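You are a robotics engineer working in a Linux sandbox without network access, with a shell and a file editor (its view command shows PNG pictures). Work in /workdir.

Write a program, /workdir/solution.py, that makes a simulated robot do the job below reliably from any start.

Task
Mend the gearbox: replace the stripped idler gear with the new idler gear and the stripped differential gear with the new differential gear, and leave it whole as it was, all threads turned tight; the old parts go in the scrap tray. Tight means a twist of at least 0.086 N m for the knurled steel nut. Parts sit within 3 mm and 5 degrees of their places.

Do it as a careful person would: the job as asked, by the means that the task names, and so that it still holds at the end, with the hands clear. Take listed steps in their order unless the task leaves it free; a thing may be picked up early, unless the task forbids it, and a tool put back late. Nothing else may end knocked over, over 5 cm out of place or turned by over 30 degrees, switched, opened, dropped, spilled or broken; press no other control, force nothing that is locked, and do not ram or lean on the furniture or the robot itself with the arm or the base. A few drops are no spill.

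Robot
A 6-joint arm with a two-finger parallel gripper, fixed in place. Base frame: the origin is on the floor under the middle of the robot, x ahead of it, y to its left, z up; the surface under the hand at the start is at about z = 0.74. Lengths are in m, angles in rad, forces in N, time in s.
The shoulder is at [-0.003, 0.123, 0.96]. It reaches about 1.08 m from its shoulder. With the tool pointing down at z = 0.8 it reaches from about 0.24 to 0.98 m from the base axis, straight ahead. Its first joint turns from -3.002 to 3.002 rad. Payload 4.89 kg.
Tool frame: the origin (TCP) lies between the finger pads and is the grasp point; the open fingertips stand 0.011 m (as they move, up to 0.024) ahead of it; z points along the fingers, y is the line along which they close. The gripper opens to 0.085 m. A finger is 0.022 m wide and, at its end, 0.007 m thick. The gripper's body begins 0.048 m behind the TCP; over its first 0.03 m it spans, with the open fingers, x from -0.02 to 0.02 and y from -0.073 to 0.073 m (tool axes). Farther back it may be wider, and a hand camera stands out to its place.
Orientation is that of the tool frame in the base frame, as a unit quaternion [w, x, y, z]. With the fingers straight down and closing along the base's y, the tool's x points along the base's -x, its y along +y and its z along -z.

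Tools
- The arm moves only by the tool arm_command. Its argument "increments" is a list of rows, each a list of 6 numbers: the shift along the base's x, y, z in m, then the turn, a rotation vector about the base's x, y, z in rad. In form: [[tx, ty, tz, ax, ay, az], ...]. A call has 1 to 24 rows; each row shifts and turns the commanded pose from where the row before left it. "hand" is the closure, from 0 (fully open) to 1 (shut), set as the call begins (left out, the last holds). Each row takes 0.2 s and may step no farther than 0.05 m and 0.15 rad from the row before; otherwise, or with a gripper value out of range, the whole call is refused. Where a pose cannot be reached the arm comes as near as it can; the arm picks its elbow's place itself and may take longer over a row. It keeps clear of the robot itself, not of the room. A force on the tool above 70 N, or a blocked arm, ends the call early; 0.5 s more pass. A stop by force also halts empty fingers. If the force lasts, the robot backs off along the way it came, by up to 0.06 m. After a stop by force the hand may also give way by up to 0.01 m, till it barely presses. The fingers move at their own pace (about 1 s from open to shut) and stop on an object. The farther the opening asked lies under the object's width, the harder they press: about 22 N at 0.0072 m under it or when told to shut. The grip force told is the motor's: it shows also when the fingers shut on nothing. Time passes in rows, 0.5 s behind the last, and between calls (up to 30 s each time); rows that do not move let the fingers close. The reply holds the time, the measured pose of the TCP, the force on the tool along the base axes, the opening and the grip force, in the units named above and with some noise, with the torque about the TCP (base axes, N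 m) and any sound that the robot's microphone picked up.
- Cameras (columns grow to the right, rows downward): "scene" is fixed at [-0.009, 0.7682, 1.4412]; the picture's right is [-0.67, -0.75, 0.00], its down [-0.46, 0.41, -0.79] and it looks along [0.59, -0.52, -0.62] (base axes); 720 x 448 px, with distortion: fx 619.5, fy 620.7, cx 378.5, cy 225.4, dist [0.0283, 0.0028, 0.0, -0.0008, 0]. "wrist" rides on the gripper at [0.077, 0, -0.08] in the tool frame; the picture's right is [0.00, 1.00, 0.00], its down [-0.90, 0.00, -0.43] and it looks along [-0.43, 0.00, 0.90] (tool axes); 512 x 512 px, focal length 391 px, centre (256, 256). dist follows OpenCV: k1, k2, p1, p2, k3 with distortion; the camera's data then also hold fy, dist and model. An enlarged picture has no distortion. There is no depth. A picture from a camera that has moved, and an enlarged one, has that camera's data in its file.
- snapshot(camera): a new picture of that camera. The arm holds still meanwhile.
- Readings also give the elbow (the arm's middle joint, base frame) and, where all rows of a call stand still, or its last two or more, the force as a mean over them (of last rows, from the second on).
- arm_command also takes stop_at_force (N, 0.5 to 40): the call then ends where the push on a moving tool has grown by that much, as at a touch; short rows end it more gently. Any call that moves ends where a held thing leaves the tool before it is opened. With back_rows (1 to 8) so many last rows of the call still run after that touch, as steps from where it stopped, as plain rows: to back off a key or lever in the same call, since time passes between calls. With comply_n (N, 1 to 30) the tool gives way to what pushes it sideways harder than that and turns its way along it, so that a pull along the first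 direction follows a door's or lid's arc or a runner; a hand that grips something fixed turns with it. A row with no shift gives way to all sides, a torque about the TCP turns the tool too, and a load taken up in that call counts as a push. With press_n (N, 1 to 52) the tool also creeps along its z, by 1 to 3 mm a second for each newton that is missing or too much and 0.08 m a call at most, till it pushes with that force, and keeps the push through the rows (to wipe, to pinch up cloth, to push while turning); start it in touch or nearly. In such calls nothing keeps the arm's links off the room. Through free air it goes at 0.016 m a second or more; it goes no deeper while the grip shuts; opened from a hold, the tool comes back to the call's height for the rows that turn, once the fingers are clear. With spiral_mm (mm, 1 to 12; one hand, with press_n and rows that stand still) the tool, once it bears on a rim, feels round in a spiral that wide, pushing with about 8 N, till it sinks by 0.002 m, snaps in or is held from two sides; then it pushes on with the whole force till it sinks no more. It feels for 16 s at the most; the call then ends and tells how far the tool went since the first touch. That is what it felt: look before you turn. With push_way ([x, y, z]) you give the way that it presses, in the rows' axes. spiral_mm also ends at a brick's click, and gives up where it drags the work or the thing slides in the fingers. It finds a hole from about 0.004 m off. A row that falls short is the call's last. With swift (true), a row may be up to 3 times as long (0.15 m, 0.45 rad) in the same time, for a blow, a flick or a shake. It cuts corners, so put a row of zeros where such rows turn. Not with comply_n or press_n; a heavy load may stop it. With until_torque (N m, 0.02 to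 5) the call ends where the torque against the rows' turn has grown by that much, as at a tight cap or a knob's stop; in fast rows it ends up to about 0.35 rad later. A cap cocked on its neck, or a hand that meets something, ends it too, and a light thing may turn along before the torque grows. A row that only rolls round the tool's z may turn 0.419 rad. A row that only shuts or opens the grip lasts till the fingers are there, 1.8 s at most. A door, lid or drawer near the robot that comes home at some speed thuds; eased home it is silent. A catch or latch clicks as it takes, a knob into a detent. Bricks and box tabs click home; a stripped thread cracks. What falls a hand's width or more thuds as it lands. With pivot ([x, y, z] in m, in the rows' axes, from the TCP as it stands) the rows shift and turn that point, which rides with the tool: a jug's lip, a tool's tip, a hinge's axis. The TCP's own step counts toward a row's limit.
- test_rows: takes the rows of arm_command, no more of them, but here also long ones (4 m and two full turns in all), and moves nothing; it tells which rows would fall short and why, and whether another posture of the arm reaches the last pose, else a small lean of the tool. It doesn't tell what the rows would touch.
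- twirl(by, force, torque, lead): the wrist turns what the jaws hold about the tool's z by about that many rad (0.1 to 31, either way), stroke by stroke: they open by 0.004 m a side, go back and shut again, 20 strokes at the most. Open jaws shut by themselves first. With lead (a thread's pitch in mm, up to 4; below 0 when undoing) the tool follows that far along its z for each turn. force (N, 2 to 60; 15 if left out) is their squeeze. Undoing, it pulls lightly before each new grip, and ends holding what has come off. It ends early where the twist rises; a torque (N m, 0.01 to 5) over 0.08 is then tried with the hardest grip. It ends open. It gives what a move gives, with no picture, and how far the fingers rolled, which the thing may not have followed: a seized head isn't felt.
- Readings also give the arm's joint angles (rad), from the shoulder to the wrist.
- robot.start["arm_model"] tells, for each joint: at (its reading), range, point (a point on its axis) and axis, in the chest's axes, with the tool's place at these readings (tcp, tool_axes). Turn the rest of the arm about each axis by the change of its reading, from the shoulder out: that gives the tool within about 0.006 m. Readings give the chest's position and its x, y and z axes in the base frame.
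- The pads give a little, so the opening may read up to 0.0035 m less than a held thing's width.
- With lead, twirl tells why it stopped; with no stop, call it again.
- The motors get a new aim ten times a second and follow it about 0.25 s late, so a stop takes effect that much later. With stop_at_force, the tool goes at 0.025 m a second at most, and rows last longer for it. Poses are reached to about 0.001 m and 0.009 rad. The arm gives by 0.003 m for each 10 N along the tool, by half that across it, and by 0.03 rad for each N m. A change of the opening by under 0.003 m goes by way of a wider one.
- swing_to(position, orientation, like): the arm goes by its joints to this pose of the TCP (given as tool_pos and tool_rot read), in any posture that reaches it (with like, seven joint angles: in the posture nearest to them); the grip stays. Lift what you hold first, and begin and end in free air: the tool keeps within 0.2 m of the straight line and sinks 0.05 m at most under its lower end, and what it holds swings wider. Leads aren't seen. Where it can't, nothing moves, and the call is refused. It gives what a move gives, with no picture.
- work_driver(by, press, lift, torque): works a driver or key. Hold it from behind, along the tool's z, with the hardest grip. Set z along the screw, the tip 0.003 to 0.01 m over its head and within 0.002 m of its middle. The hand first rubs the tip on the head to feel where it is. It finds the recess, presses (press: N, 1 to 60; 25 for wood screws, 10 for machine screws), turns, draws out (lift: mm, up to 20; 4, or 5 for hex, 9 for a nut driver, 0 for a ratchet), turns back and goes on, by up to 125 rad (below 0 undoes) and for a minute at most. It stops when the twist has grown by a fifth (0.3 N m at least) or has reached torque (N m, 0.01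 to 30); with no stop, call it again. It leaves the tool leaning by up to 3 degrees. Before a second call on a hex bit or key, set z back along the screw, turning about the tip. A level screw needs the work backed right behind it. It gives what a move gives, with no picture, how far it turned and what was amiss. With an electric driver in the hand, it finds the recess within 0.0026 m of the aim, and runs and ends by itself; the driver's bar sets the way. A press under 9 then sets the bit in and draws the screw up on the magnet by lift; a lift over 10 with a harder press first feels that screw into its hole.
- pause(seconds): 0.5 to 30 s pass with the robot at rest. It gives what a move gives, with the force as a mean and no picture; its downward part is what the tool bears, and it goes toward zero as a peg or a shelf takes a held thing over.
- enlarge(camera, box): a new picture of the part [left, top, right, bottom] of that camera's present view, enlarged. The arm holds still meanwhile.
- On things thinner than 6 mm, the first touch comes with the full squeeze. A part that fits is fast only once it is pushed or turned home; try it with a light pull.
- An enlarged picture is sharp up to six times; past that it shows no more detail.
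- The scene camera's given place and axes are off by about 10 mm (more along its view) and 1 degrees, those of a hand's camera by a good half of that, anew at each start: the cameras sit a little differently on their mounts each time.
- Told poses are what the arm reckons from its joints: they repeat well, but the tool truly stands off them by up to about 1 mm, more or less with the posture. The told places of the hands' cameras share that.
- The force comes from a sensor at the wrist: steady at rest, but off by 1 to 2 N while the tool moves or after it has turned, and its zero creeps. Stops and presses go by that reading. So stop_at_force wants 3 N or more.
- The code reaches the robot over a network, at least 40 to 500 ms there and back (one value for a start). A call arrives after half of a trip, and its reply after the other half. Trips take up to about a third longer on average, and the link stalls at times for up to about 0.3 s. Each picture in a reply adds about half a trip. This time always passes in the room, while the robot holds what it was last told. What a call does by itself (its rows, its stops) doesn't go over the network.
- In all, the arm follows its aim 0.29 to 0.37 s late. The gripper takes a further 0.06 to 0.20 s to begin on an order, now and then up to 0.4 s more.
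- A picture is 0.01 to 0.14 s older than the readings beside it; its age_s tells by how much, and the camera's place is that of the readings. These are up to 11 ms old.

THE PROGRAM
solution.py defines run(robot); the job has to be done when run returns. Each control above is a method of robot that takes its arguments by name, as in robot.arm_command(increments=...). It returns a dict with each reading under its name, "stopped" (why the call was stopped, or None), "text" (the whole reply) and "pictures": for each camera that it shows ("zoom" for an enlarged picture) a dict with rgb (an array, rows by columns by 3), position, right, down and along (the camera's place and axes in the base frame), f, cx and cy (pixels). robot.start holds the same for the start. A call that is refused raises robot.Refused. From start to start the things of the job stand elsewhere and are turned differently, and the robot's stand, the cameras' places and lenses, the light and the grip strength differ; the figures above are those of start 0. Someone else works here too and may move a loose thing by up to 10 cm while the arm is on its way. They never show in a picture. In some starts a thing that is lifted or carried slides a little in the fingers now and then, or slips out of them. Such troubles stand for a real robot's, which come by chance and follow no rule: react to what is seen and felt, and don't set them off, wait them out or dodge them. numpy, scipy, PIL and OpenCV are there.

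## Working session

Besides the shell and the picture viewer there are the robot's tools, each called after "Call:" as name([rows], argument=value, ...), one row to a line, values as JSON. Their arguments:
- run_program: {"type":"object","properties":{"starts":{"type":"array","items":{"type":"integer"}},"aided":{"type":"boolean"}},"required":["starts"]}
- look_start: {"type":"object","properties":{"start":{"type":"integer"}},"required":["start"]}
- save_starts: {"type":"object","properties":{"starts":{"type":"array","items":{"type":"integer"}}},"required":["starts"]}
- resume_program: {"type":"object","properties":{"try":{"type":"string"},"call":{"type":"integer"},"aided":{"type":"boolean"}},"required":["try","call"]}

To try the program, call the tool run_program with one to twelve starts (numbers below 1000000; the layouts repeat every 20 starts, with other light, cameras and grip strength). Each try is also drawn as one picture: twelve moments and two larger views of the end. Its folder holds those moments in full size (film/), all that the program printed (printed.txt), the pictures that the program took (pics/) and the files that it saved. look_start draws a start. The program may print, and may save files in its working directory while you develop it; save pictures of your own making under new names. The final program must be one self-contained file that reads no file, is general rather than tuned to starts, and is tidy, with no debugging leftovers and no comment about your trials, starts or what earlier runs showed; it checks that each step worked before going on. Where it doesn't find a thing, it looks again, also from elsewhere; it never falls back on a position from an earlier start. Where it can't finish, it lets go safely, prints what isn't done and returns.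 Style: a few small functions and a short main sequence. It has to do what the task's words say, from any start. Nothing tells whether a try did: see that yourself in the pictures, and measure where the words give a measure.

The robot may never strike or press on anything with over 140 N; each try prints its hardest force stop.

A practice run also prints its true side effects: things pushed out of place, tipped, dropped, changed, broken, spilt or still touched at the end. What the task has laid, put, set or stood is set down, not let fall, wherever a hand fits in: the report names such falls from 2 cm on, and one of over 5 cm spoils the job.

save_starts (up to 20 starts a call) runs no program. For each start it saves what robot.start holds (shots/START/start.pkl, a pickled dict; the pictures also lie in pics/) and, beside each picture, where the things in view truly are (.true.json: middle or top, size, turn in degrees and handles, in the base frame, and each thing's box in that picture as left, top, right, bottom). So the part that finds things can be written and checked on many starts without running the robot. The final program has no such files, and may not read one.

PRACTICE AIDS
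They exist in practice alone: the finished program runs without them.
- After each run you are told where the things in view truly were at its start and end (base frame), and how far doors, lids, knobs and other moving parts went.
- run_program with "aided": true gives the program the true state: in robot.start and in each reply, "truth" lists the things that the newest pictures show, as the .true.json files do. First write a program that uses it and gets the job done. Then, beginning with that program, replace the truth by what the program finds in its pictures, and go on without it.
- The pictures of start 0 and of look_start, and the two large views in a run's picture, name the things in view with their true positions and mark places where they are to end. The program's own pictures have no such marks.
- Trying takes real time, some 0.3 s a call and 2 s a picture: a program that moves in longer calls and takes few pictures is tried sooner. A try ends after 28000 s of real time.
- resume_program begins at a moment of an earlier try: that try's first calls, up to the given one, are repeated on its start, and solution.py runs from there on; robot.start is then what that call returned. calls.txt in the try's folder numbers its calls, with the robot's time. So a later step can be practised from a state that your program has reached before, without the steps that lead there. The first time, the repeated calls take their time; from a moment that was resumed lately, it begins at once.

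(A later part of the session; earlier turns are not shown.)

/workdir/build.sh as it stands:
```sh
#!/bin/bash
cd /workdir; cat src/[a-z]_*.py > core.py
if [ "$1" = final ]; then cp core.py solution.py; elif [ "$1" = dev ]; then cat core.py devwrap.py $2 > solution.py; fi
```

```bash
cd /workdir && ./build.sh final && diff v/final_b.py solution.py; awk 'length>120' solution.py | wc -l; python -c "import ast;ast.parse(open('/workdir/solution.py').read());print('ok')"; cp solution.py v/final_c.py; md5sum solution.py
```

```text
1055c1055,1056
<     def lay_down(self, hand):
---
>     def touch_down(self, hand):
>         """Lower the held part till something bears it; False if that is higher than the floor."""
1061a1063,1066
>         return self.arm.pose[2, 3] < hand[2, 3] + 5 * MM
> 
>     def lay_down(self, hand):
>         self.touch_down(hand)
1064a1070
>         """Lay the held part on the board, farther out if something has been put in its way."""
1066c1072,1074
<         self.lay_down(self.free_place(self.case, 0, wish))
---
>         if not self.touch_down(self.free_place(self.case, 0, wish)):
>             self.touch_down(self.free_place(self.case, 0, (0, -.25)))
>         self.let_go()
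0
ok
e344d9eb2ec5e3a06f72c37cdb3e700d  solution.py
```

Call:
run_program(starts=[68,69,70,71,72,73,74,75,76,77,78,79])

```text
start 68: the program ran to its end; ended at 1348 s after 723 calls; force stops 0; side effects: none; picture: runs/037_start68/film.png
truly, at the start (base frame, m): idler gear middle [0.333, -0.545, 0.752], turned -169.0 degrees; differential gear middle [0.026, -0.649, 0.763], turned 75.0 degrees; gearbox cover middle [0.319, -0.644, 0.772], turned 180.0 degrees; spur gear middle [0.357, -0.644, 0.8], turned -180.0 degrees; knurled steel nut middle [0.385, -0.644, 0.787], turned 180.0 degrees; knurled steel nut middle [0.253, -0.644, 0.787], turned 180.0 degrees; knurled steel nut middle [0.357, -0.644, 0.811], turned 180.0 degrees; stripped differential gear middle [0.295, -0.644, 0.777], turned -180.0 degrees; scrap top [0.531, -0.704, 0.753], turned -180.0 degrees; gearbox case middle [0.321, -0.644, 0.782], turned 180.0 degrees; gearbox board middle [0.316, -0.669, 0.747], turned -180.0 degrees
truly, at the end (base frame, m): differential gear middle [0.297, -0.645, 0.777], turned 71.0 degrees; gearbox cover middle [0.321, -0.645, 0.772], turned 180.0 degrees; spur gear middle [0.359, -0.644, 0.8], turned -178.0 degrees; knurled steel nut middle [0.387, -0.644, 0.787], turned 17.0 degrees; knurled steel nut middle [0.255, -0.644, 0.787], turned 14.0 degrees; knurled steel nut middle [0.359, -0.644, 0.811], turned 165.0 degrees; stripped idler gear middle [0.562, -0.701, 0.76], turned -175.0 degrees; stripped differential gear middle [0.512, -0.703, 0.767], turned -177.0 degrees; scrap top [0.532, -0.704, 0.753], turned 180.0 degrees; gearbox case middle [0.323, -0.644, 0.782], turned 180.0 degrees; gearbox board middle [0.317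, -0.669, 0.747], turned 180.0 degrees; scrap tray middle [0.532, -0.704, 0.76], turned 180.0 degrees; gearbox leaflet middle [0.344, -0.935, 0.873], turned 172.0 degrees
The gearbox is mended.

start 69: the program ran to its end; ended at 1598 s after 715 calls; force stops 0; side effects: none; picture: runs/037_start69/film.png
truly, at the start (base frame, m): idler gear middle [0.629, 0.32, 0.756], turned 101.0 degrees; differential gear middle [0.414, 0.398, 0.754], turned 168.0 degrees; gearbox cover middle [0.544, 0.319, 0.772], turned -90.0 degrees; spur gear middle [0.544, 0.357, 0.8], turned -90.0 degrees; knurled steel nut middle [0.544, 0.385, 0.787], turned -90.0 degrees; knurled steel nut middle [0.544, 0.253, 0.787], turned -90.0 degrees; knurled steel nut middle [0.544, 0.357, 0.811], turned -90.0 degrees; stripped differential gear middle [0.544, 0.295, 0.777], turned -90.0 degrees; scrap top [0.604, 0.531, 0.753], turned -90.0 degrees; gearbox case middle [0.544, 0.321, 0.782], turned -90.0 degrees; gearbox board middle [0.569, 0.316, 0.747], turned -90.0 degrees
truly, at the end (base frame, m): differential gear middle [0.545, 0.294, 0.777], turned 162.0 degrees; gearbox cover middle [0.545, 0.318, 0.772], turned -90.0 degrees; spur gear middle [0.545, 0.356, 0.8], turned -87.0 degrees; knurled steel nut middle [0.545, 0.384, 0.787], turned 114.0 degrees; knurled steel nut middle [0.545, 0.252, 0.787], turned 90.0 degrees; knurled steel nut middle [0.545, 0.356, 0.811], turned 111.0 degrees; stripped idler gear middle [0.603, 0.559, 0.76], turned -85.0 degrees; stripped differential gear middle [0.603, 0.511, 0.767], turned -87.0 degrees; scrap top [0.604, 0.53, 0.753], turned -90.0 degrees; gearbox case middle [0.545, 0.32, 0.782], turned -90.0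 degrees; gearbox board middle [0.57, 0.315, 0.747], turned -90.0 degrees; scrap tray middle [0.604, 0.53, 0.76], turned -90.0 degrees; gearbox leaflet middle [0.834, 0.419, 0.873], turned -94.0 degrees
The gearbox is mended.

start 70: the program ran to its end; ended at 1556 s after 728 calls; force stops 0; side effects: none; picture: runs/037_start70/film.png
truly, at the start (base frame, m): idler gear middle [0.382, 0.628, 0.756], turned -165.0 degrees; differential gear middle [0.281, 0.485, 0.76], turned 48.0 degrees; gearbox cover middle [0.23, 0.681, 0.772], turned -45.0 degrees; spur gear middle [0.203, 0.708, 0.8], turned -45.0 degrees; knurled steel nut middle [0.183, 0.728, 0.787], turned -45.0 degrees; knurled steel nut middle [0.276, 0.634, 0.787], turned -45.0 degrees; knurled steel nut middle [0.203, 0.708, 0.811], turned -45.0 degrees; stripped differential gear middle [0.247, 0.664, 0.777], turned -45.0 degrees; scrap top [0.122, 0.873, 0.753], turned -45.0 degrees
truly, at the end (base frame, m): differential gear middle [0.248, 0.663, 0.777], turned 42.0 degrees; gearbox cover middle [0.231, 0.68, 0.772], turned -45.0 degrees; spur gear middle [0.204, 0.707, 0.8], turned -43.0 degrees; knurled steel nut middle [0.184, 0.727, 0.787], turned 150.0 degrees; knurled steel nut middle [0.277, 0.633, 0.787], turned 175.0 degrees; knurled steel nut middle [0.203, 0.707, 0.811], turned 151.0 degrees; stripped idler gear middle [0.101, 0.892, 0.76], turned -40.0 degrees; stripped differential gear middle [0.136, 0.857, 0.767], turned -42.0 degrees; scrap top [0.123, 0.873, 0.753], turned -45.0 degrees; gearbox case middle [0.229, 0.682, 0.782], turned -45.0 degrees; gearbox board middle [0.25, 0.696, 0.747], turned -45.0 degrees; scrap tray middle [0.123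, 0.873, 0.76], turned -45.0 degrees; gearbox leaflet middle [0.395, 0.919, 0.873], turned -37.0 degrees
The gearbox is mended.

start 71: the program ran to its end; ended at 1469 s after 797 calls; force stops 0; side effects: none; picture: runs/037_start71/film.png
truly, at the start (base frame, m): idler gear middle [0.221, -0.741, 0.756], turned -23.0 degrees; differential gear middle [-0.05, -0.594, 0.763], turned -176.0 degrees; gearbox cover middle [0.219, -0.644, 0.772], turned 180.0 degrees; spur gear middle [0.257, -0.644, 0.8], turned -180.0 degrees; knurled steel nut middle [0.285, -0.644, 0.787], turned 180.0 degrees; knurled steel nut middle [0.153, -0.644, 0.787], turned 180.0 degrees; knurled steel nut middle [0.257, -0.644, 0.811], turned 180.0 degrees; stripped differential gear middle [0.195, -0.644, 0.777], turned -180.0 degrees; scrap top [0.431, -0.704, 0.753], turned -180.0 degrees; gearbox case middle [0.221, -0.644, 0.782], turned 180.0 degrees; gearbox board middle [0.216, -0.669, 0.747], turned -180.0 degrees; scrap tray middle [0.431, -0.704, 0.76], turned -180.0 degrees
truly, at the end (base frame, m): differential gear middle [0.196, -0.644, 0.777], turned -173.0 degrees; gearbox cover middle [0.219, -0.644, 0.772], turned -180.0 degrees; spur gear middle [0.257, -0.644, 0.8], turned -177.0 degrees; knurled steel nut middle [0.285, -0.643, 0.787], turned 26.0 degrees; knurled steel nut middle [0.153, -0.644, 0.787], turned 24.0 degrees; knurled steel nut middle [0.257, -0.644, 0.811], turned 45.0 degrees; stripped idler gear middle [0.462, -0.7, 0.76], turned -174.0 degrees; stripped differential gear middle [0.41, -0.702, 0.767], turned -177.0 degrees; scrap top [0.431, -0.704, 0.753], turned 180.0 degrees; gearbox case middle [0.221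, -0.644, 0.782], turned -180.0 degrees; gearbox board middle [0.216, -0.669, 0.747], turned -180.0 degrees; scrap tray middle [0.431, -0.704, 0.76], turned 180.0 degrees
The gearbox is mended.

start 72: the program ran to its end; ended at 1358 s after 709 calls; force stops 0; side effects: none; picture: runs/037_start72/film.png
truly, at the start (base frame, m): idler gear middle [0.665, -0.151, 0.756], turned -23.0 degrees; differential gear middle [0.713, -0.026, 0.763], turned 136.0 degrees; gearbox cover middle [0.644, 0.119, 0.772], turned -90.0 degrees; spur gear middle [0.644, 0.157, 0.8], turned -90.0 degrees; knurled steel nut middle [0.644, 0.185, 0.787], turned -90.0 degrees; knurled steel nut middle [0.644, 0.053, 0.787], turned -90.0 degrees; knurled steel nut middle [0.644, 0.157, 0.811], turned -90.0 degrees; stripped differential gear middle [0.644, 0.095, 0.777], turned -90.0 degrees; scrap top [0.704, 0.331, 0.753], turned -90.0 degrees; gearbox case middle [0.644, 0.121, 0.782], turned -90.0 degrees; gearbox board middle [0.669, 0.116, 0.747], turned -90.0 degrees
truly, at the end (base frame, m): differential gear middle [0.645, 0.097, 0.777], turned 133.0 degrees; gearbox cover middle [0.645, 0.121, 0.772], turned -90.0 degrees; spur gear middle [0.645, 0.159, 0.8], turned -88.0 degrees; knurled steel nut middle [0.645, 0.187, 0.787], turned 113.0 degrees; knurled steel nut middle [0.645, 0.055, 0.787], turned 119.0 degrees; knurled steel nut middle [0.645, 0.159, 0.811], turned 129.0 degrees; stripped idler gear middle [0.703, 0.361, 0.76], turned -85.0 degrees; stripped differential gear middle [0.703, 0.311, 0.767], turned -87.0 degrees; scrap top [0.704, 0.333, 0.753], turned -90.0 degrees; gearbox case middle [0.645, 0.123, 0.782], turned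 -90.0 degrees; gearbox board middle [0.67, 0.117, 0.747], turned -90.0 degrees; scrap tray middle [0.704, 0.333, 0.76], turned -90.0 degrees; gearbox leaflet middle [0.961, 0.247, 0.873], turned -89.0 degrees
The gearbox is mended.

start 73: the program ran to its end; ended at 1310 s after 716 calls; force stops 0; side effects: none; picture: runs/037_start73/film.png
truly, at the start (base frame, m): idler gear middle [0.209, -0.722, 0.756], turned -97.0 degrees; differential gear middle [0.048, -0.627, 0.763], turned 112.0 degrees; gearbox cover middle [0.319, -0.644, 0.772], turned 180.0 degrees; spur gear middle [0.357, -0.644, 0.8], turned -180.0 degrees; knurled steel nut middle [0.385, -0.644, 0.787], turned 180.0 degrees; knurled steel nut middle [0.253, -0.644, 0.787], turned 180.0 degrees; knurled steel nut middle [0.357, -0.644, 0.811], turned 180.0 degrees; stripped differential gear middle [0.295, -0.644, 0.777], turned -180.0 degrees; scrap top [0.531, -0.704, 0.753], turned -180.0 degrees; gearbox case middle [0.321, -0.644, 0.782], turned 180.0 degrees; gearbox board middle [0.316, -0.669, 0.747], turned -180.0 degrees
truly, at the end (base frame, m): differential gear middle [0.296, -0.643, 0.777], turned 115.0 degrees; gearbox cover middle [0.319, -0.643, 0.772], turned -180.0 degrees; spur gear middle [0.357, -0.643, 0.8], turned -178.0 degrees; knurled steel nut middle [0.385, -0.643, 0.787], turned 22.0 degrees; knurled steel nut middle [0.253, -0.643, 0.787], turned 13.0 degrees; knurled steel nut middle [0.357, -0.643, 0.811], turned 26.0 degrees; stripped idler gear middle [0.561, -0.701, 0.76], turned -175.0 degrees; stripped differential gear middle [0.51, -0.702, 0.767], turned -177.0 degrees; scrap top [0.531, -0.704, 0.753], turned 180.0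 degrees; gearbox case middle [0.321, -0.643, 0.782], turned 180.0 degrees; gearbox board middle [0.316, -0.669, 0.747], turned 180.0 degrees; scrap tray middle [0.531, -0.704, 0.76], turned 180.0 degrees; gearbox leaflet middle [0.352, -0.948, 0.873], turned -171.0 degrees
The gearbox is mended.

start 74: the program ran to its end; ended at 1408 s after 733 calls; force stops 0; side effects: none; picture: runs/037_start74/film.png
truly, at the start (base frame, m): idler gear middle [0.521, 0.018, 0.756], turned 39.0 degrees; differential gear middle [0.661, 0.063, 0.763], turned -11.0 degrees; gearbox cover middle [0.594, 0.269, 0.772], turned -90.0 degrees; spur gear middle [0.594, 0.307, 0.8], turned -90.0 degrees; knurled steel nut middle [0.594, 0.335, 0.787], turned -90.0 degrees; knurled steel nut middle [0.594, 0.203, 0.787], turned -90.0 degrees; knurled steel nut middle [0.594, 0.307, 0.811], turned -90.0 degrees; stripped differential gear middle [0.594, 0.245, 0.777], turned -90.0 degrees; scrap top [0.654, 0.481, 0.753], turned -90.0 degrees
truly, at the end (base frame, m): differential gear middle [0.593, 0.245, 0.777], turned -11.0 degrees; gearbox cover middle [0.593, 0.269, 0.772], turned -90.0 degrees; spur gear middle [0.593, 0.307, 0.8], turned -87.0 degrees; knurled steel nut middle [0.593, 0.335, 0.787], turned 121.0 degrees; knurled steel nut middle [0.593, 0.203, 0.787], turned 103.0 degrees; knurled steel nut middle [0.593, 0.307, 0.811], turned 116.0 degrees; stripped idler gear middle [0.651, 0.511, 0.76], turned -85.0 degrees; stripped differential gear middle [0.651, 0.46, 0.767], turned -87.0 degrees; scrap top [0.654, 0.481, 0.753], turned -90.0 degrees; gearbox case middle [0.593, 0.271, 0.782], turned -90.0 degrees; gearbox board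 middle [0.619, 0.266, 0.747], turned -90.0 degrees; scrap tray middle [0.654, 0.481, 0.76], turned -90.0 degrees; gearbox leaflet middle [0.906, 0.365, 0.873], turned -92.0 degrees
The gearbox is mended.

start 75: the program ran to its end; ended at 1375 s after 712 calls; force stops 0; side effects: none; picture: runs/037_start75/film.png
truly, at the start (base frame, m): idler gear middle [0.372, 0.554, 0.756], turned 131.0 degrees; differential gear middle [0.055, 0.585, 0.754], turned 42.0 degrees; gearbox cover middle [0.159, 0.681, 0.772], turned -45.0 degrees; spur gear middle [0.132, 0.708, 0.8], turned -45.0 degrees; knurled steel nut middle [0.112, 0.728, 0.787], turned -45.0 degrees; knurled steel nut middle [0.206, 0.634, 0.787], turned -45.0 degrees; knurled steel nut middle [0.132, 0.708, 0.811], turned -45.0 degrees; stripped differential gear middle [0.176, 0.664, 0.777], turned -45.0 degrees; scrap top [0.052, 0.873, 0.753], turned -45.0 degrees; gearbox case middle [0.158, 0.682, 0.782], turned -45.0 degrees; gearbox board middle [0.179, 0.696, 0.747], turned -45.0 degrees; gearbox leaflet middle [0.391, 0.883, 0.873], turned -31.0 degrees
truly, at the end (base frame, m): differential gear middle [0.176, 0.664, 0.777], turned 34.0 degrees; gearbox cover middle [0.159, 0.68, 0.772], turned -45.0 degrees; spur gear middle [0.132, 0.707, 0.8], turned -43.0 degrees; knurled steel nut middle [0.112, 0.727, 0.787], turned 166.0 degrees; knurled steel nut middle [0.206, 0.634, 0.787], turned 130.0 degrees; knurled steel nut middle [0.132, 0.707, 0.811], turned 153.0 degrees; stripped idler gear middle [0.03, 0.892, 0.76], turned -40.0 degrees; stripped differential gear middle [0.064, 0.857, 0.767], turned -42.0 degrees; scrap top [0.051, 0.873, 0.753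], turned -45.0 degrees; gearbox case middle [0.158, 0.682, 0.782], turned -45.0 degrees; gearbox board middle [0.179, 0.696, 0.747], turned -45.0 degrees; scrap tray middle [0.051, 0.873, 0.76], turned -45.0 degrees; gearbox leaflet middle [0.391, 0.883, 0.873], turned -31.0 degrees
The gearbox is mended.

start 76: the program ran to its end; ended at 1506 s after 702 calls; force stops 0; side effects: none; picture: runs/037_start76/film.png
truly, at the start (base frame, m): idler gear middle [0.354, 0.445, 0.756], turned -1.0 degrees; differential gear middle [0.35, 0.592, 0.763], turned 42.0 degrees; gearbox cover middle [0.23, 0.681, 0.772], turned -45.0 degrees; spur gear middle [0.203, 0.708, 0.8], turned -45.0 degrees; knurled steel nut middle [0.183, 0.728, 0.787], turned -45.0 degrees; knurled steel nut middle [0.276, 0.634, 0.787], turned -45.0 degrees; knurled steel nut middle [0.203, 0.708, 0.811], turned -45.0 degrees; stripped differential gear middle [0.247, 0.664, 0.777], turned -45.0 degrees; scrap top [0.122, 0.873, 0.753], turned -45.0 degrees; gearbox case middle [0.228, 0.682, 0.782], turned -45.0 degrees
truly, at the end (base frame, m): differential gear middle [0.245, 0.665, 0.777], turned 34.0 degrees; gearbox cover middle [0.228, 0.682, 0.772], turned -45.0 degrees; spur gear middle [0.201, 0.709, 0.8], turned -43.0 degrees; knurled steel nut middle [0.182, 0.729, 0.787], turned 157.0 degrees; knurled steel nut middle [0.275, 0.635, 0.787], turned 133.0 degrees; knurled steel nut middle [0.201, 0.709, 0.811], turned 152.0 degrees; stripped idler gear middle [0.099, 0.893, 0.76], turned -40.0 degrees; stripped differential gear middle [0.134, 0.858, 0.767], turned -42.0 degrees; scrap top [0.121, 0.874, 0.753], turned -45.0 degrees; gearbox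 case middle [0.227, 0.683, 0.782], turned -45.0 degrees; gearbox board middle [0.248, 0.697, 0.747], turned -45.0 degrees; scrap tray middle [0.121, 0.874, 0.76], turned -45.0 degrees; gearbox leaflet middle [0.453, 0.895, 0.873], turned -38.0 degrees
The gearbox is mended.

start 77: the program ran to its end; ended at 1482 s after 715 calls; force stops 0; side effects: none; picture: runs/037_start77/film.png
truly, at the start (base frame, m): idler gear middle [0.559, 0.147, 0.756], turned 110.0 degrees; differential gear middle [0.421, 0.241, 0.754], turned -92.0 degrees; gearbox cover middle [0.544, 0.269, 0.772], turned -90.0 degrees; spur gear middle [0.544, 0.307, 0.8], turned -90.0 degrees; knurled steel nut middle [0.544, 0.335, 0.787], turned -90.0 degrees; knurled steel nut middle [0.544, 0.203, 0.787], turned -90.0 degrees; knurled steel nut middle [0.544, 0.307, 0.811], turned -90.0 degrees; stripped differential gear middle [0.544, 0.245, 0.777], turned -90.0 degrees; scrap top [0.604, 0.481, 0.753], turned -90.0 degrees
truly, at the end (base frame, m): differential gear middle [0.544, 0.246, 0.777], turned -98.0 degrees; gearbox cover middle [0.544, 0.27, 0.772], turned -90.0 degrees; spur gear middle [0.544, 0.308, 0.8], turned -87.0 degrees; knurled steel nut middle [0.544, 0.336, 0.787], turned 117.0 degrees; knurled steel nut middle [0.544, 0.204, 0.787], turned 100.0 degrees; knurled steel nut middle [0.544, 0.308, 0.811], turned 117.0 degrees; stripped idler gear middle [0.601, 0.51, 0.76], turned -85.0 degrees; stripped differential gear middle [0.602, 0.461, 0.767], turned -88.0 degrees; scrap top [0.604, 0.481, 0.753], turned -90.0 degrees; gearbox case middle [0.544, 0.272, 0.782], turned -90.0 degrees; gearbox board middle [0.569, 0.266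, 0.747], turned -90.0 degrees; scrap tray middle [0.604, 0.481, 0.76], turned -90.0 degrees; gearbox leaflet middle [0.817, 0.273, 0.873], turned -85.0 degrees
The gearbox is mended.

start 78: the program ran to its end; ended at 1302 s after 730 calls; force stops 0; side effects: none; picture: runs/037_start78/film.png
truly, at the start (base frame, m): idler gear middle [0.447, -0.569, 0.756], turned 72.0 degrees; differential gear middle [0.251, -0.548, 0.762], turned 147.0 degrees; gearbox cover middle [0.369, -0.644, 0.772], turned 180.0 degrees; spur gear middle [0.407, -0.644, 0.8], turned -180.0 degrees; knurled steel nut middle [0.435, -0.644, 0.787], turned 180.0 degrees; knurled steel nut middle [0.303, -0.644, 0.787], turned 180.0 degrees; knurled steel nut middle [0.407, -0.644, 0.811], turned 180.0 degrees; stripped differential gear middle [0.345, -0.644, 0.777], turned -180.0 degrees; scrap top [0.581, -0.704, 0.753], turned -180.0 degrees; gearbox case middle [0.371, -0.644, 0.782], turned 180.0 degrees; gearbox board middle [0.366, -0.669, 0.747], turned -180.0 degrees
truly, at the end (base frame, m): differential gear middle [0.346, -0.645, 0.777], turned 144.0 degrees; gearbox cover middle [0.37, -0.645, 0.772], turned 180.0 degrees; spur gear middle [0.408, -0.645, 0.8], turned -178.0 degrees; knurled steel nut middle [0.436, -0.645, 0.787], turned 27.0 degrees; knurled steel nut middle [0.304, -0.644, 0.787], turned 9.0 degrees; knurled steel nut middle [0.408, -0.644, 0.811], turned 25.0 degrees; stripped idler gear middle [0.61, -0.702, 0.76], turned -175.0 degrees; stripped differential gear middle [0.56, -0.703, 0.767], turned -178.0 degrees; scrap top [0.581, -0.704, 0.753], turned -180.0 degrees; gearbox case middle [0.372, -0.644, 0.782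], turned 180.0 degrees; gearbox board middle [0.366, -0.669, 0.747], turned -180.0 degrees; scrap tray middle [0.581, -0.704, 0.76], turned -180.0 degrees; gearbox leaflet middle [0.389, -0.948, 0.873], turned 166.0 degrees
The gearbox is mended.

start 79: the program ran to its end; ended at 1347 s after 746 calls; force stops 0; side effects: none; picture: runs/037_start79/film.png
truly, at the start (base frame, m): idler gear middle [0.387, -0.665, 0.756], turned -78.0 degrees; differential gear middle [0.035, -0.648, 0.763], turned -49.0 degrees; gearbox cover middle [0.269, -0.594, 0.772], turned 180.0 degrees; spur gear middle [0.307, -0.594, 0.8], turned -180.0 degrees; knurled steel nut middle [0.335, -0.594, 0.787], turned 180.0 degrees; knurled steel nut middle [0.203, -0.594, 0.787], turned 180.0 degrees; knurled steel nut middle [0.307, -0.594, 0.811], turned 180.0 degrees; stripped differential gear middle [0.245, -0.594, 0.777], turned -180.0 degrees; scrap top [0.481, -0.654, 0.753], turned -180.0 degrees; gearbox case middle [0.271, -0.594, 0.782], turned 180.0 degrees; gearbox board middle [0.266, -0.619, 0.747], turned -180.0 degrees; gearbox leaflet middle [0.367, -0.891, 0.873], turned -169.0 degrees
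truly, at the end (base frame, m): differential gear middle [0.246, -0.596, 0.777], turned -51.0 degrees; gearbox cover middle [0.27, -0.596, 0.772], turned 180.0 degrees; spur gear middle [0.308, -0.596, 0.8], turned -178.0 degrees; knurled steel nut middle [0.336, -0.596, 0.787], turned 18.0 degrees; knurled steel nut middle [0.204, -0.596, 0.787], turned 19.0 degrees; knurled steel nut middle [0.308, -0.596, 0.811], turned 32.0 degrees; stripped idler gear middle [0.51, -0.653, 0.76], turned -175.0 degrees; stripped differential gear middle [0.461, -0.653, 0.767], turned -177.0 degrees; scrap top [0.481, -0.655, 0.753], turned -180.0 degrees; gearbox case middle [0.272, -0.596, 0.782], turned -180.0 degrees; gearbox board middle [0.266, -0.62, 0.747], turned -180.0 degrees; scrap tray middle [0.481, -0.655, 0.76], turned -180.0 degrees; gearbox leaflet middle [0.367, -0.891, 0.873], turned -169.0 degrees
The gearbox is mended.
```

```bash
cd /workdir && for s in 68 69 70 71 72 73 74 75 76 77 78 79; do echo "$s: twirl $(grep -c twirl runs/037_start$s/calls.txt) snap $(grep -c snapshot runs/037_start$s/calls.txt) enl $(grep -c enlarge runs/037_start$s/calls.txt) calls $(wc -l < runs/037_start$s/calls.txt) $(md5sum < runs/037_start$s/solution.py | cut -c1-8) | $(grep 'snapshot' runs/037_start$s/calls.txt | awk '{printf "%d ", $1-p; p=$1}')"; done
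cat > sheet3.py <<'EOF'
import cv2,numpy as np,glob,os
rows=[]
for s in range(68,80):
    fs=sorted(glob.glob(f'runs/037_start{s}/pics/*_wrist.png'),key=lambda f:int(os.path.basename(f).split('_')[0]))
    def blue(f):
        im=cv2.imread(f).astype(float)[170:290,140:380]
        return ((im[...,0]-im[...,2])/(im[...,0]+im[...,2]+1)>.4).mean()
    b=[blue(f) for f in fs]
    # last picture of the open case before the cover is back for good
    k=max(i for i in range(len(fs)-1) if b[i]<.05 and b[i+1]>.3 and int(os.path.basename(fs[i]).split('_')[0])<600 and i>18)
    pair=[]
    for f in (fs[k],fs[-1]):
        im=cv2.imread(f)[100:350,50:460].copy()
        cv2.putText(im,f"{s}:{os.path.basename(f)[:3]}",(4,20),0,.7,(0,255,255),2); pair.append(im)
    rows.append(np.hstack(pair))
cv2.imwrite('/tmp/all.png',np.vstack([np.hstack(rows[i:i+2]) for i in range(0,12,2)]))
EOF
python sheet3.py
```

```text
68: twirl 8 snap 38 enl 63 calls 723 e344d9eb | 1 2 3 3 3 3 3 7 3 9 8 43 24 41 80 25 9 18 8 9 18 8 28 8 26 8 27 8 31 70 8 28 34 8 27 8 30 38 
69: twirl 6 snap 39 enl 63 calls 715 e344d9eb | 1 2 3 3 3 3 3 7 3 9 3 8 43 24 41 81 25 9 18 8 9 18 8 26 8 25 8 27 8 30 70 8 27 34 8 26 8 28 34 
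70: twirl 6 snap 38 enl 65 calls 728 e344d9eb | 1 2 3 3 3 3 3 7 3 9 8 43 24 39 83 40 9 18 8 9 18 8 26 8 27 8 27 8 25 70 8 29 34 8 26 8 30 34 
71: twirl 6 snap 41 enl 69 calls 797 e344d9eb | 1 2 3 3 3 3 3 6 3 9 10 43 25 41 81 25 9 18 8 9 18 8 18 9 26 8 53 25 8 27 8 30 70 8 27 34 8 27 8 30 34 
72: twirl 6 snap 38 enl 63 calls 709 e344d9eb | 1 2 3 3 3 3 3 6 3 9 8 43 24 41 79 25 9 18 8 9 18 8 25 8 25 8 30 8 28 70 8 27 34 8 26 8 28 34 
73: twirl 7 snap 38 enl 63 calls 716 e344d9eb | 1 2 3 3 3 3 3 6 3 10 8 43 24 41 80 25 9 18 8 9 18 8 29 8 25 8 27 8 30 70 8 27 34 8 26 8 30 34 
74: twirl 11 snap 39 enl 66 calls 733 e344d9eb | 1 2 3 3 3 3 3 6 3 9 8 43 24 41 79 25 9 18 8 9 18 8 25 8 26 8 27 8 27 70 8 27 34 8 27 24 8 30 34 
75: twirl 6 snap 38 enl 63 calls 712 e344d9eb | 1 2 3 3 3 3 3 6 3 9 8 43 24 41 80 25 9 18 8 9 18 8 25 8 26 8 27 8 29 70 8 28 34 8 26 8 30 34 
76: twirl 6 snap 38 enl 63 calls 702 e344d9eb | 1 2 3 3 3 3 3 6 3 9 8 43 24 41 77 25 9 18 8 9 18 8 25 8 25 8 27 8 26 68 8 27 34 8 27 8 29 34 
77: twirl 6 snap 39 enl 65 calls 715 e344d9eb | 1 2 3 3 3 3 3 6 3 9 8 41 25 40 77 25 9 18 8 9 18 8 27 8 26 8 19 27 8 25 68 8 25 34 8 27 8 25 34 
78: twirl 6 snap 39 enl 69 calls 730 e344d9eb | 1 2 3 3 3 3 3 6 3 22 10 8 43 24 41 78 25 9 18 8 9 18 8 29 8 27 8 27 8 26 70 8 27 34 8 26 8 26 34 
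79: twirl 6 snap 40 enl 73 calls 746 e344d9eb | 1 2 3 3 3 3 3 6 3 31 9 10 8 43 24 41 78 25 9 18 8 9 18 8 26 8 26 8 27 8 27 70 8 27 34 8 27 8 26 34 
```

View /tmp/all.png

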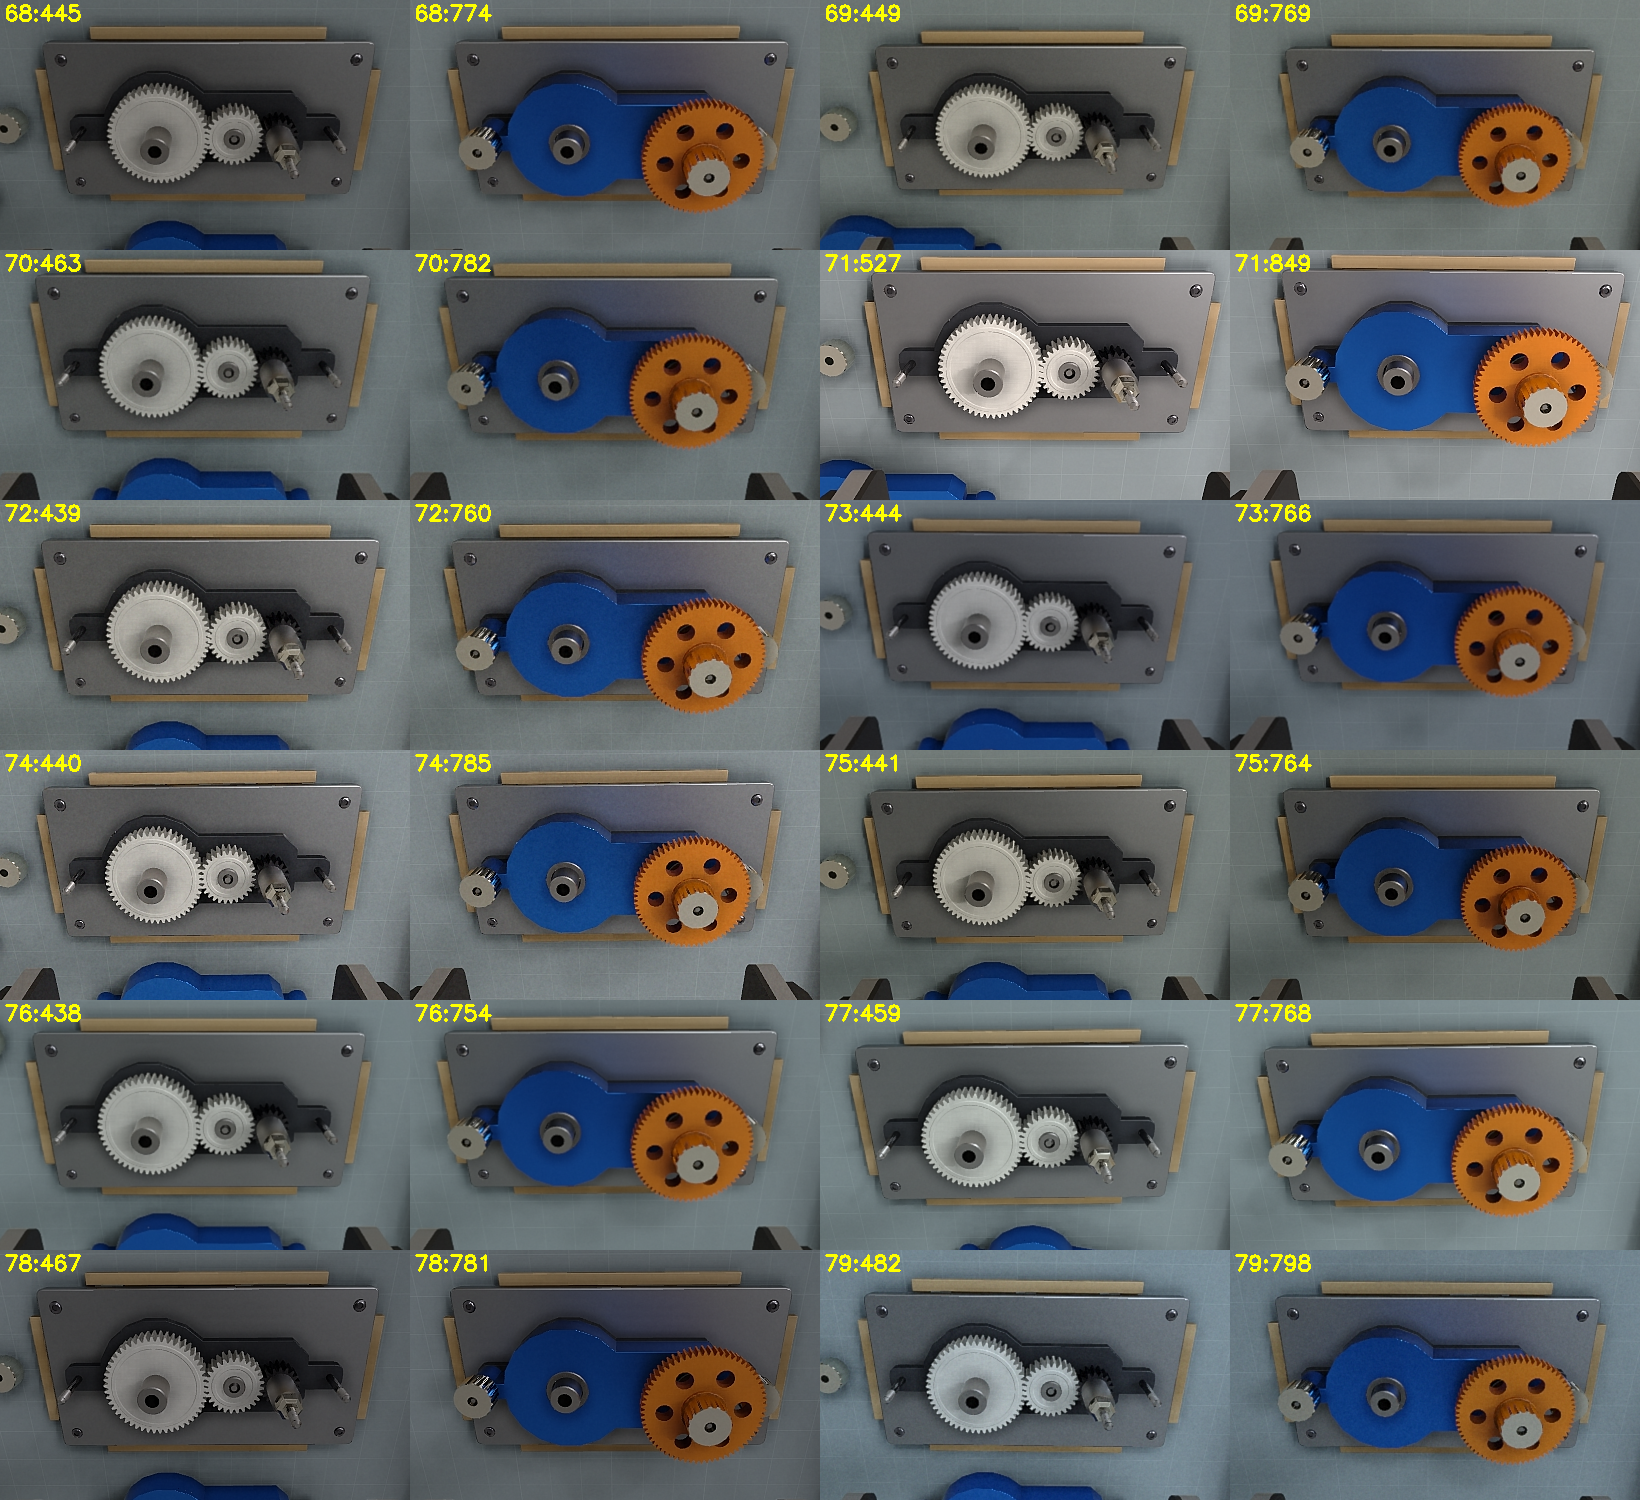

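```bash
cd /workdir && cat > sheet4.py <<'EOF'
import cv2,numpy as np,glob,os
def pics(s):
    return sorted(glob.glob(f'runs/037_start{s}/pics/*.png'),key=lambda f:int(os.path.basename(f).split('_')[0]))
def between(s,a,b):
    calls=[l.split() for l in open(f'runs/037_start{s}/calls.txt')]
    shots=[c for c in calls if c[3] in('snapshot','enlarge')]
    fs=[f for f in pics(s) if int(os.path.basename(f).split('_')[0])>0]
    assert len(fs)==len(shots),(len(fs),len(shots))
    idx=[i for i,c in enumerate(shots) if c[3]=='snapshot']
    return [(s,shots[i][0],fs[i]) for i in range(idx[a],idx[b]+1)]
ims=[]
for s,a,b in((70,14,15),(71,21,27),(74,33,36),(77,25,27)):
    for s,c,f in between(s,a,b):
        im=cv2.resize(cv2.imread(f),(230,230),interpolation=cv2.INTER_AREA)
        cv2.putText(im,f"{s}:{c}",(4,20),0,.6,(0,255,255),2); ims.append(im)
    while len(ims)%8: ims.append(np.zeros((230,230,3),np.uint8))
cv2.imwrite('/tmp/ev.png',np.vstack([np.hstack(ims[i:i+8]) for i in range(0,len(ims),8)]))
EOF
python sheet4.py
```

```text
(no output)
```

View /tmp/ev.png

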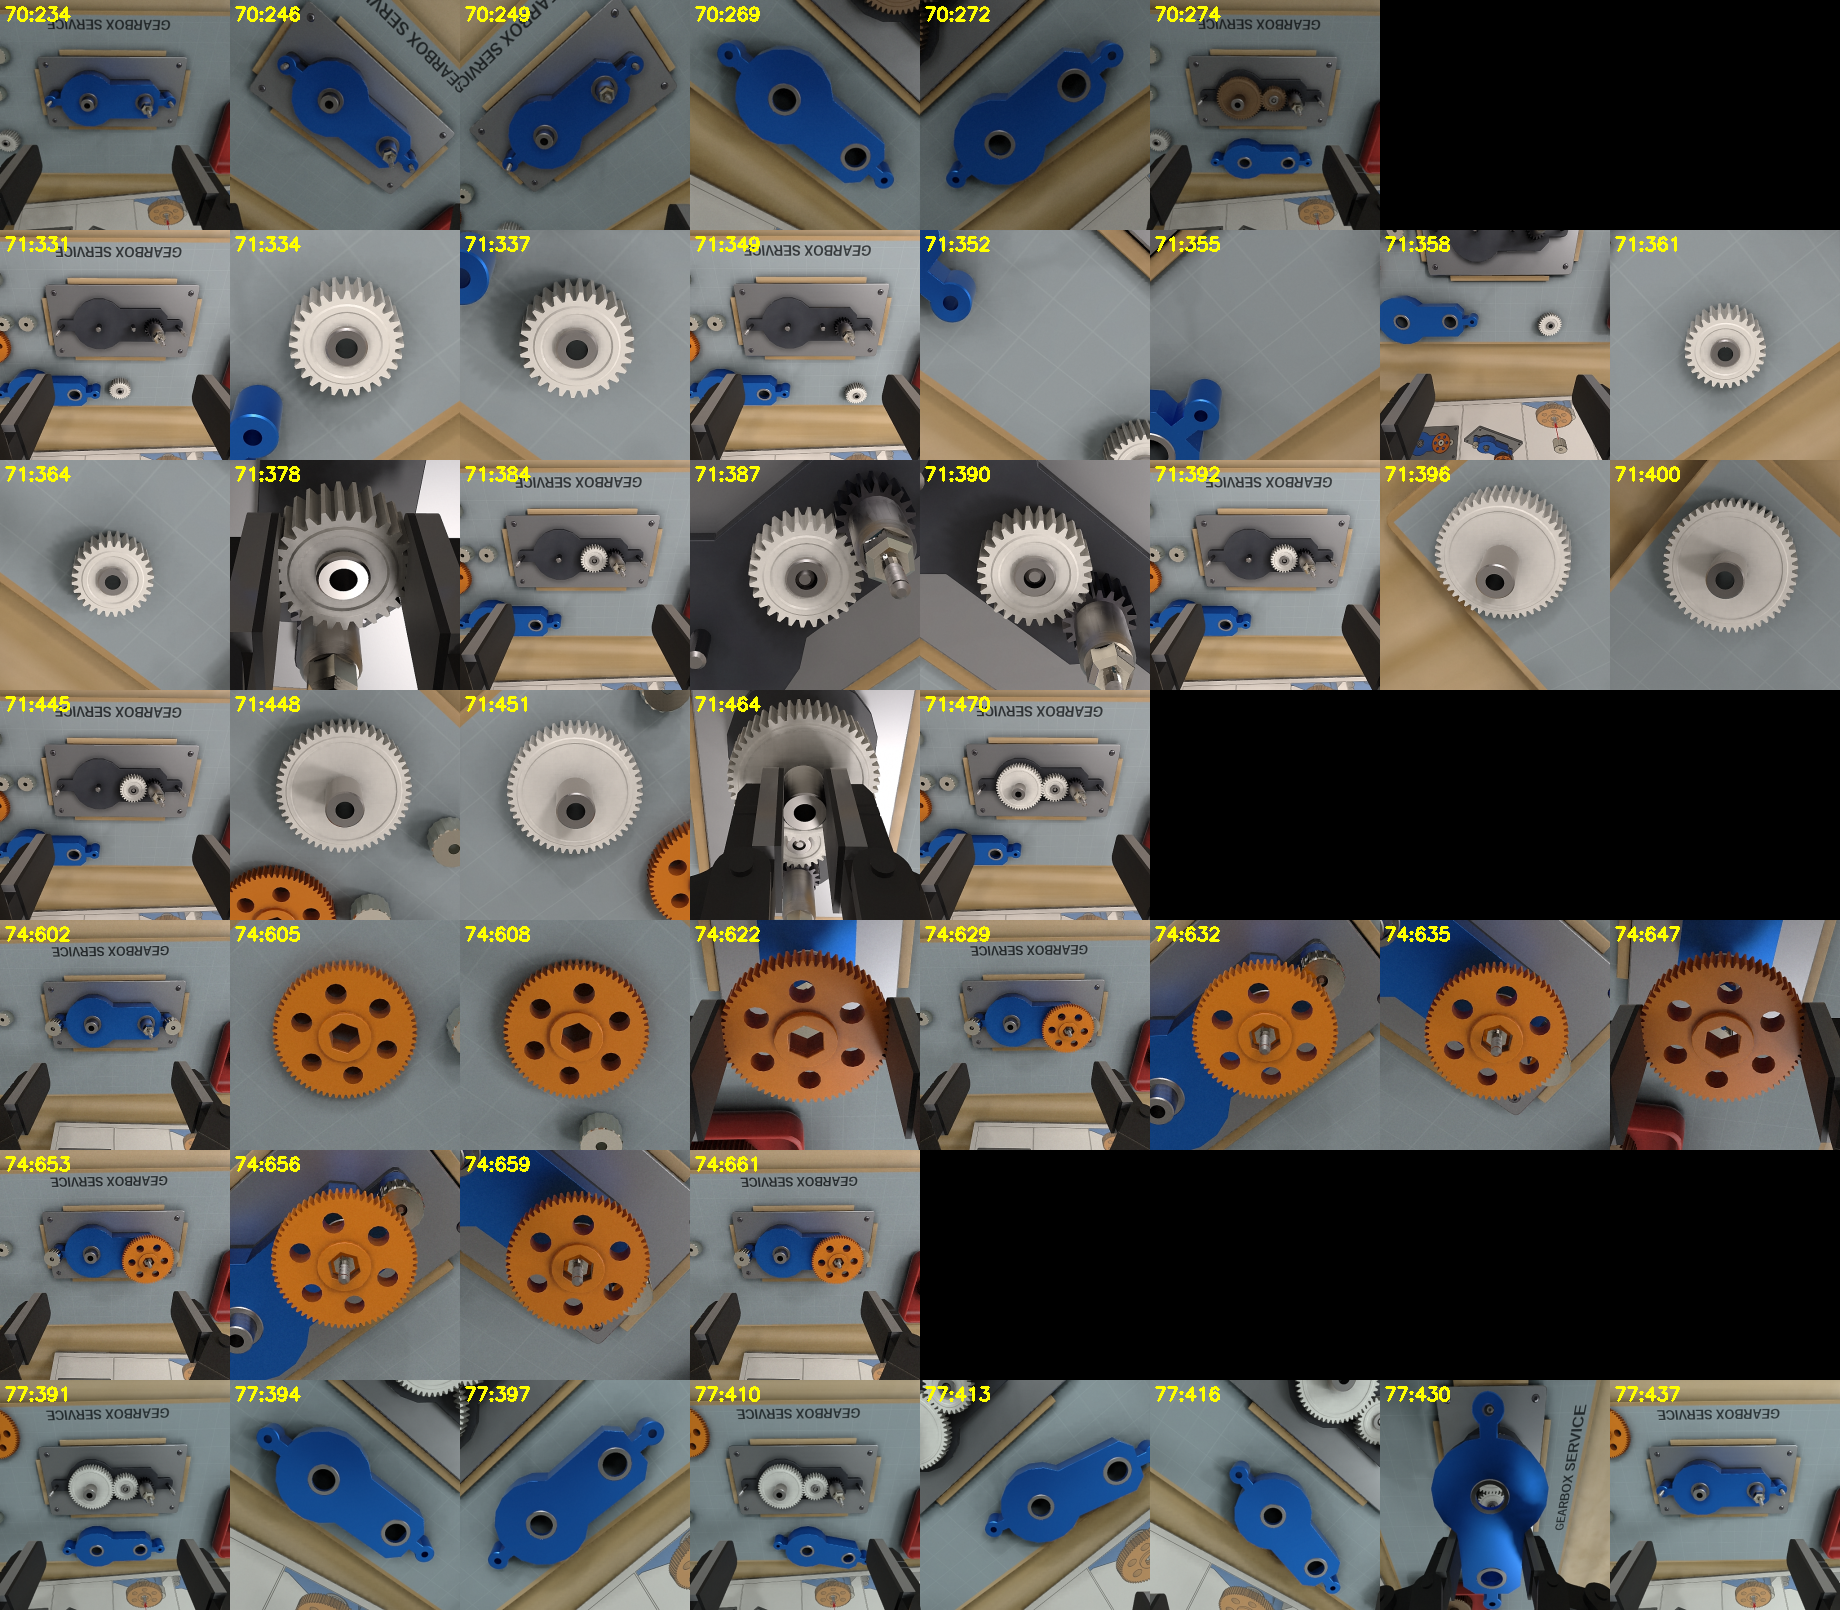

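```bash
cd /workdir && cmp solution.py runs/037_start79/solution.py && echo same && grep -n "^import\|^from" solution.py && grep -c "open(\|pickle\|truth\|imwrite" solution.py; grep -n "print(" solution.py
```

```text
same
7:from contextlib import suppress
8:from copy import copy
9:from dataclasses import dataclass, replace
10:from itertools import product
12:import cv2
13:import numpy as np
14:from numpy.linalg import inv, norm
15:from scipy.optimize import least_squares
16:from scipy.spatial.transform import Rotation as Rot
0
291:def footprint(kind, spare=0.):
299:    return footprint(kind) - (0, 0, kind.height)
886:            views.append(self.look(carry(guess, footprint(part.kind, 12 * MM * part.fallen))))
961:        sweeps = carry(part.pose, footprint(part.kind, -8 * MM) - (0, 0, part.kind.height / 2))[:, None] + sweep
999:        pose, score = fit_held(self.look(carry(hand @ self.load, footprint(part.kind))), part.kind, hand, self.load)
1046:            around = np.vstack([footprint(part.kind, spare), carry(inv(self.load), finger_points(part.kind, spare))])
1049:                        and self.ground(carry(pose, footprint(part.kind)), but=part).min() > level - MM
1086:            around = self.ground(carry(landing, footprint(part.kind, spare)), but=part)
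1274:        print(f"The hand could not withdraw: {trouble}.")
1295:        print("The gearbox is mended.")
1298:        print(f"Stopped, because {trouble}. Not done: {left}.")
```

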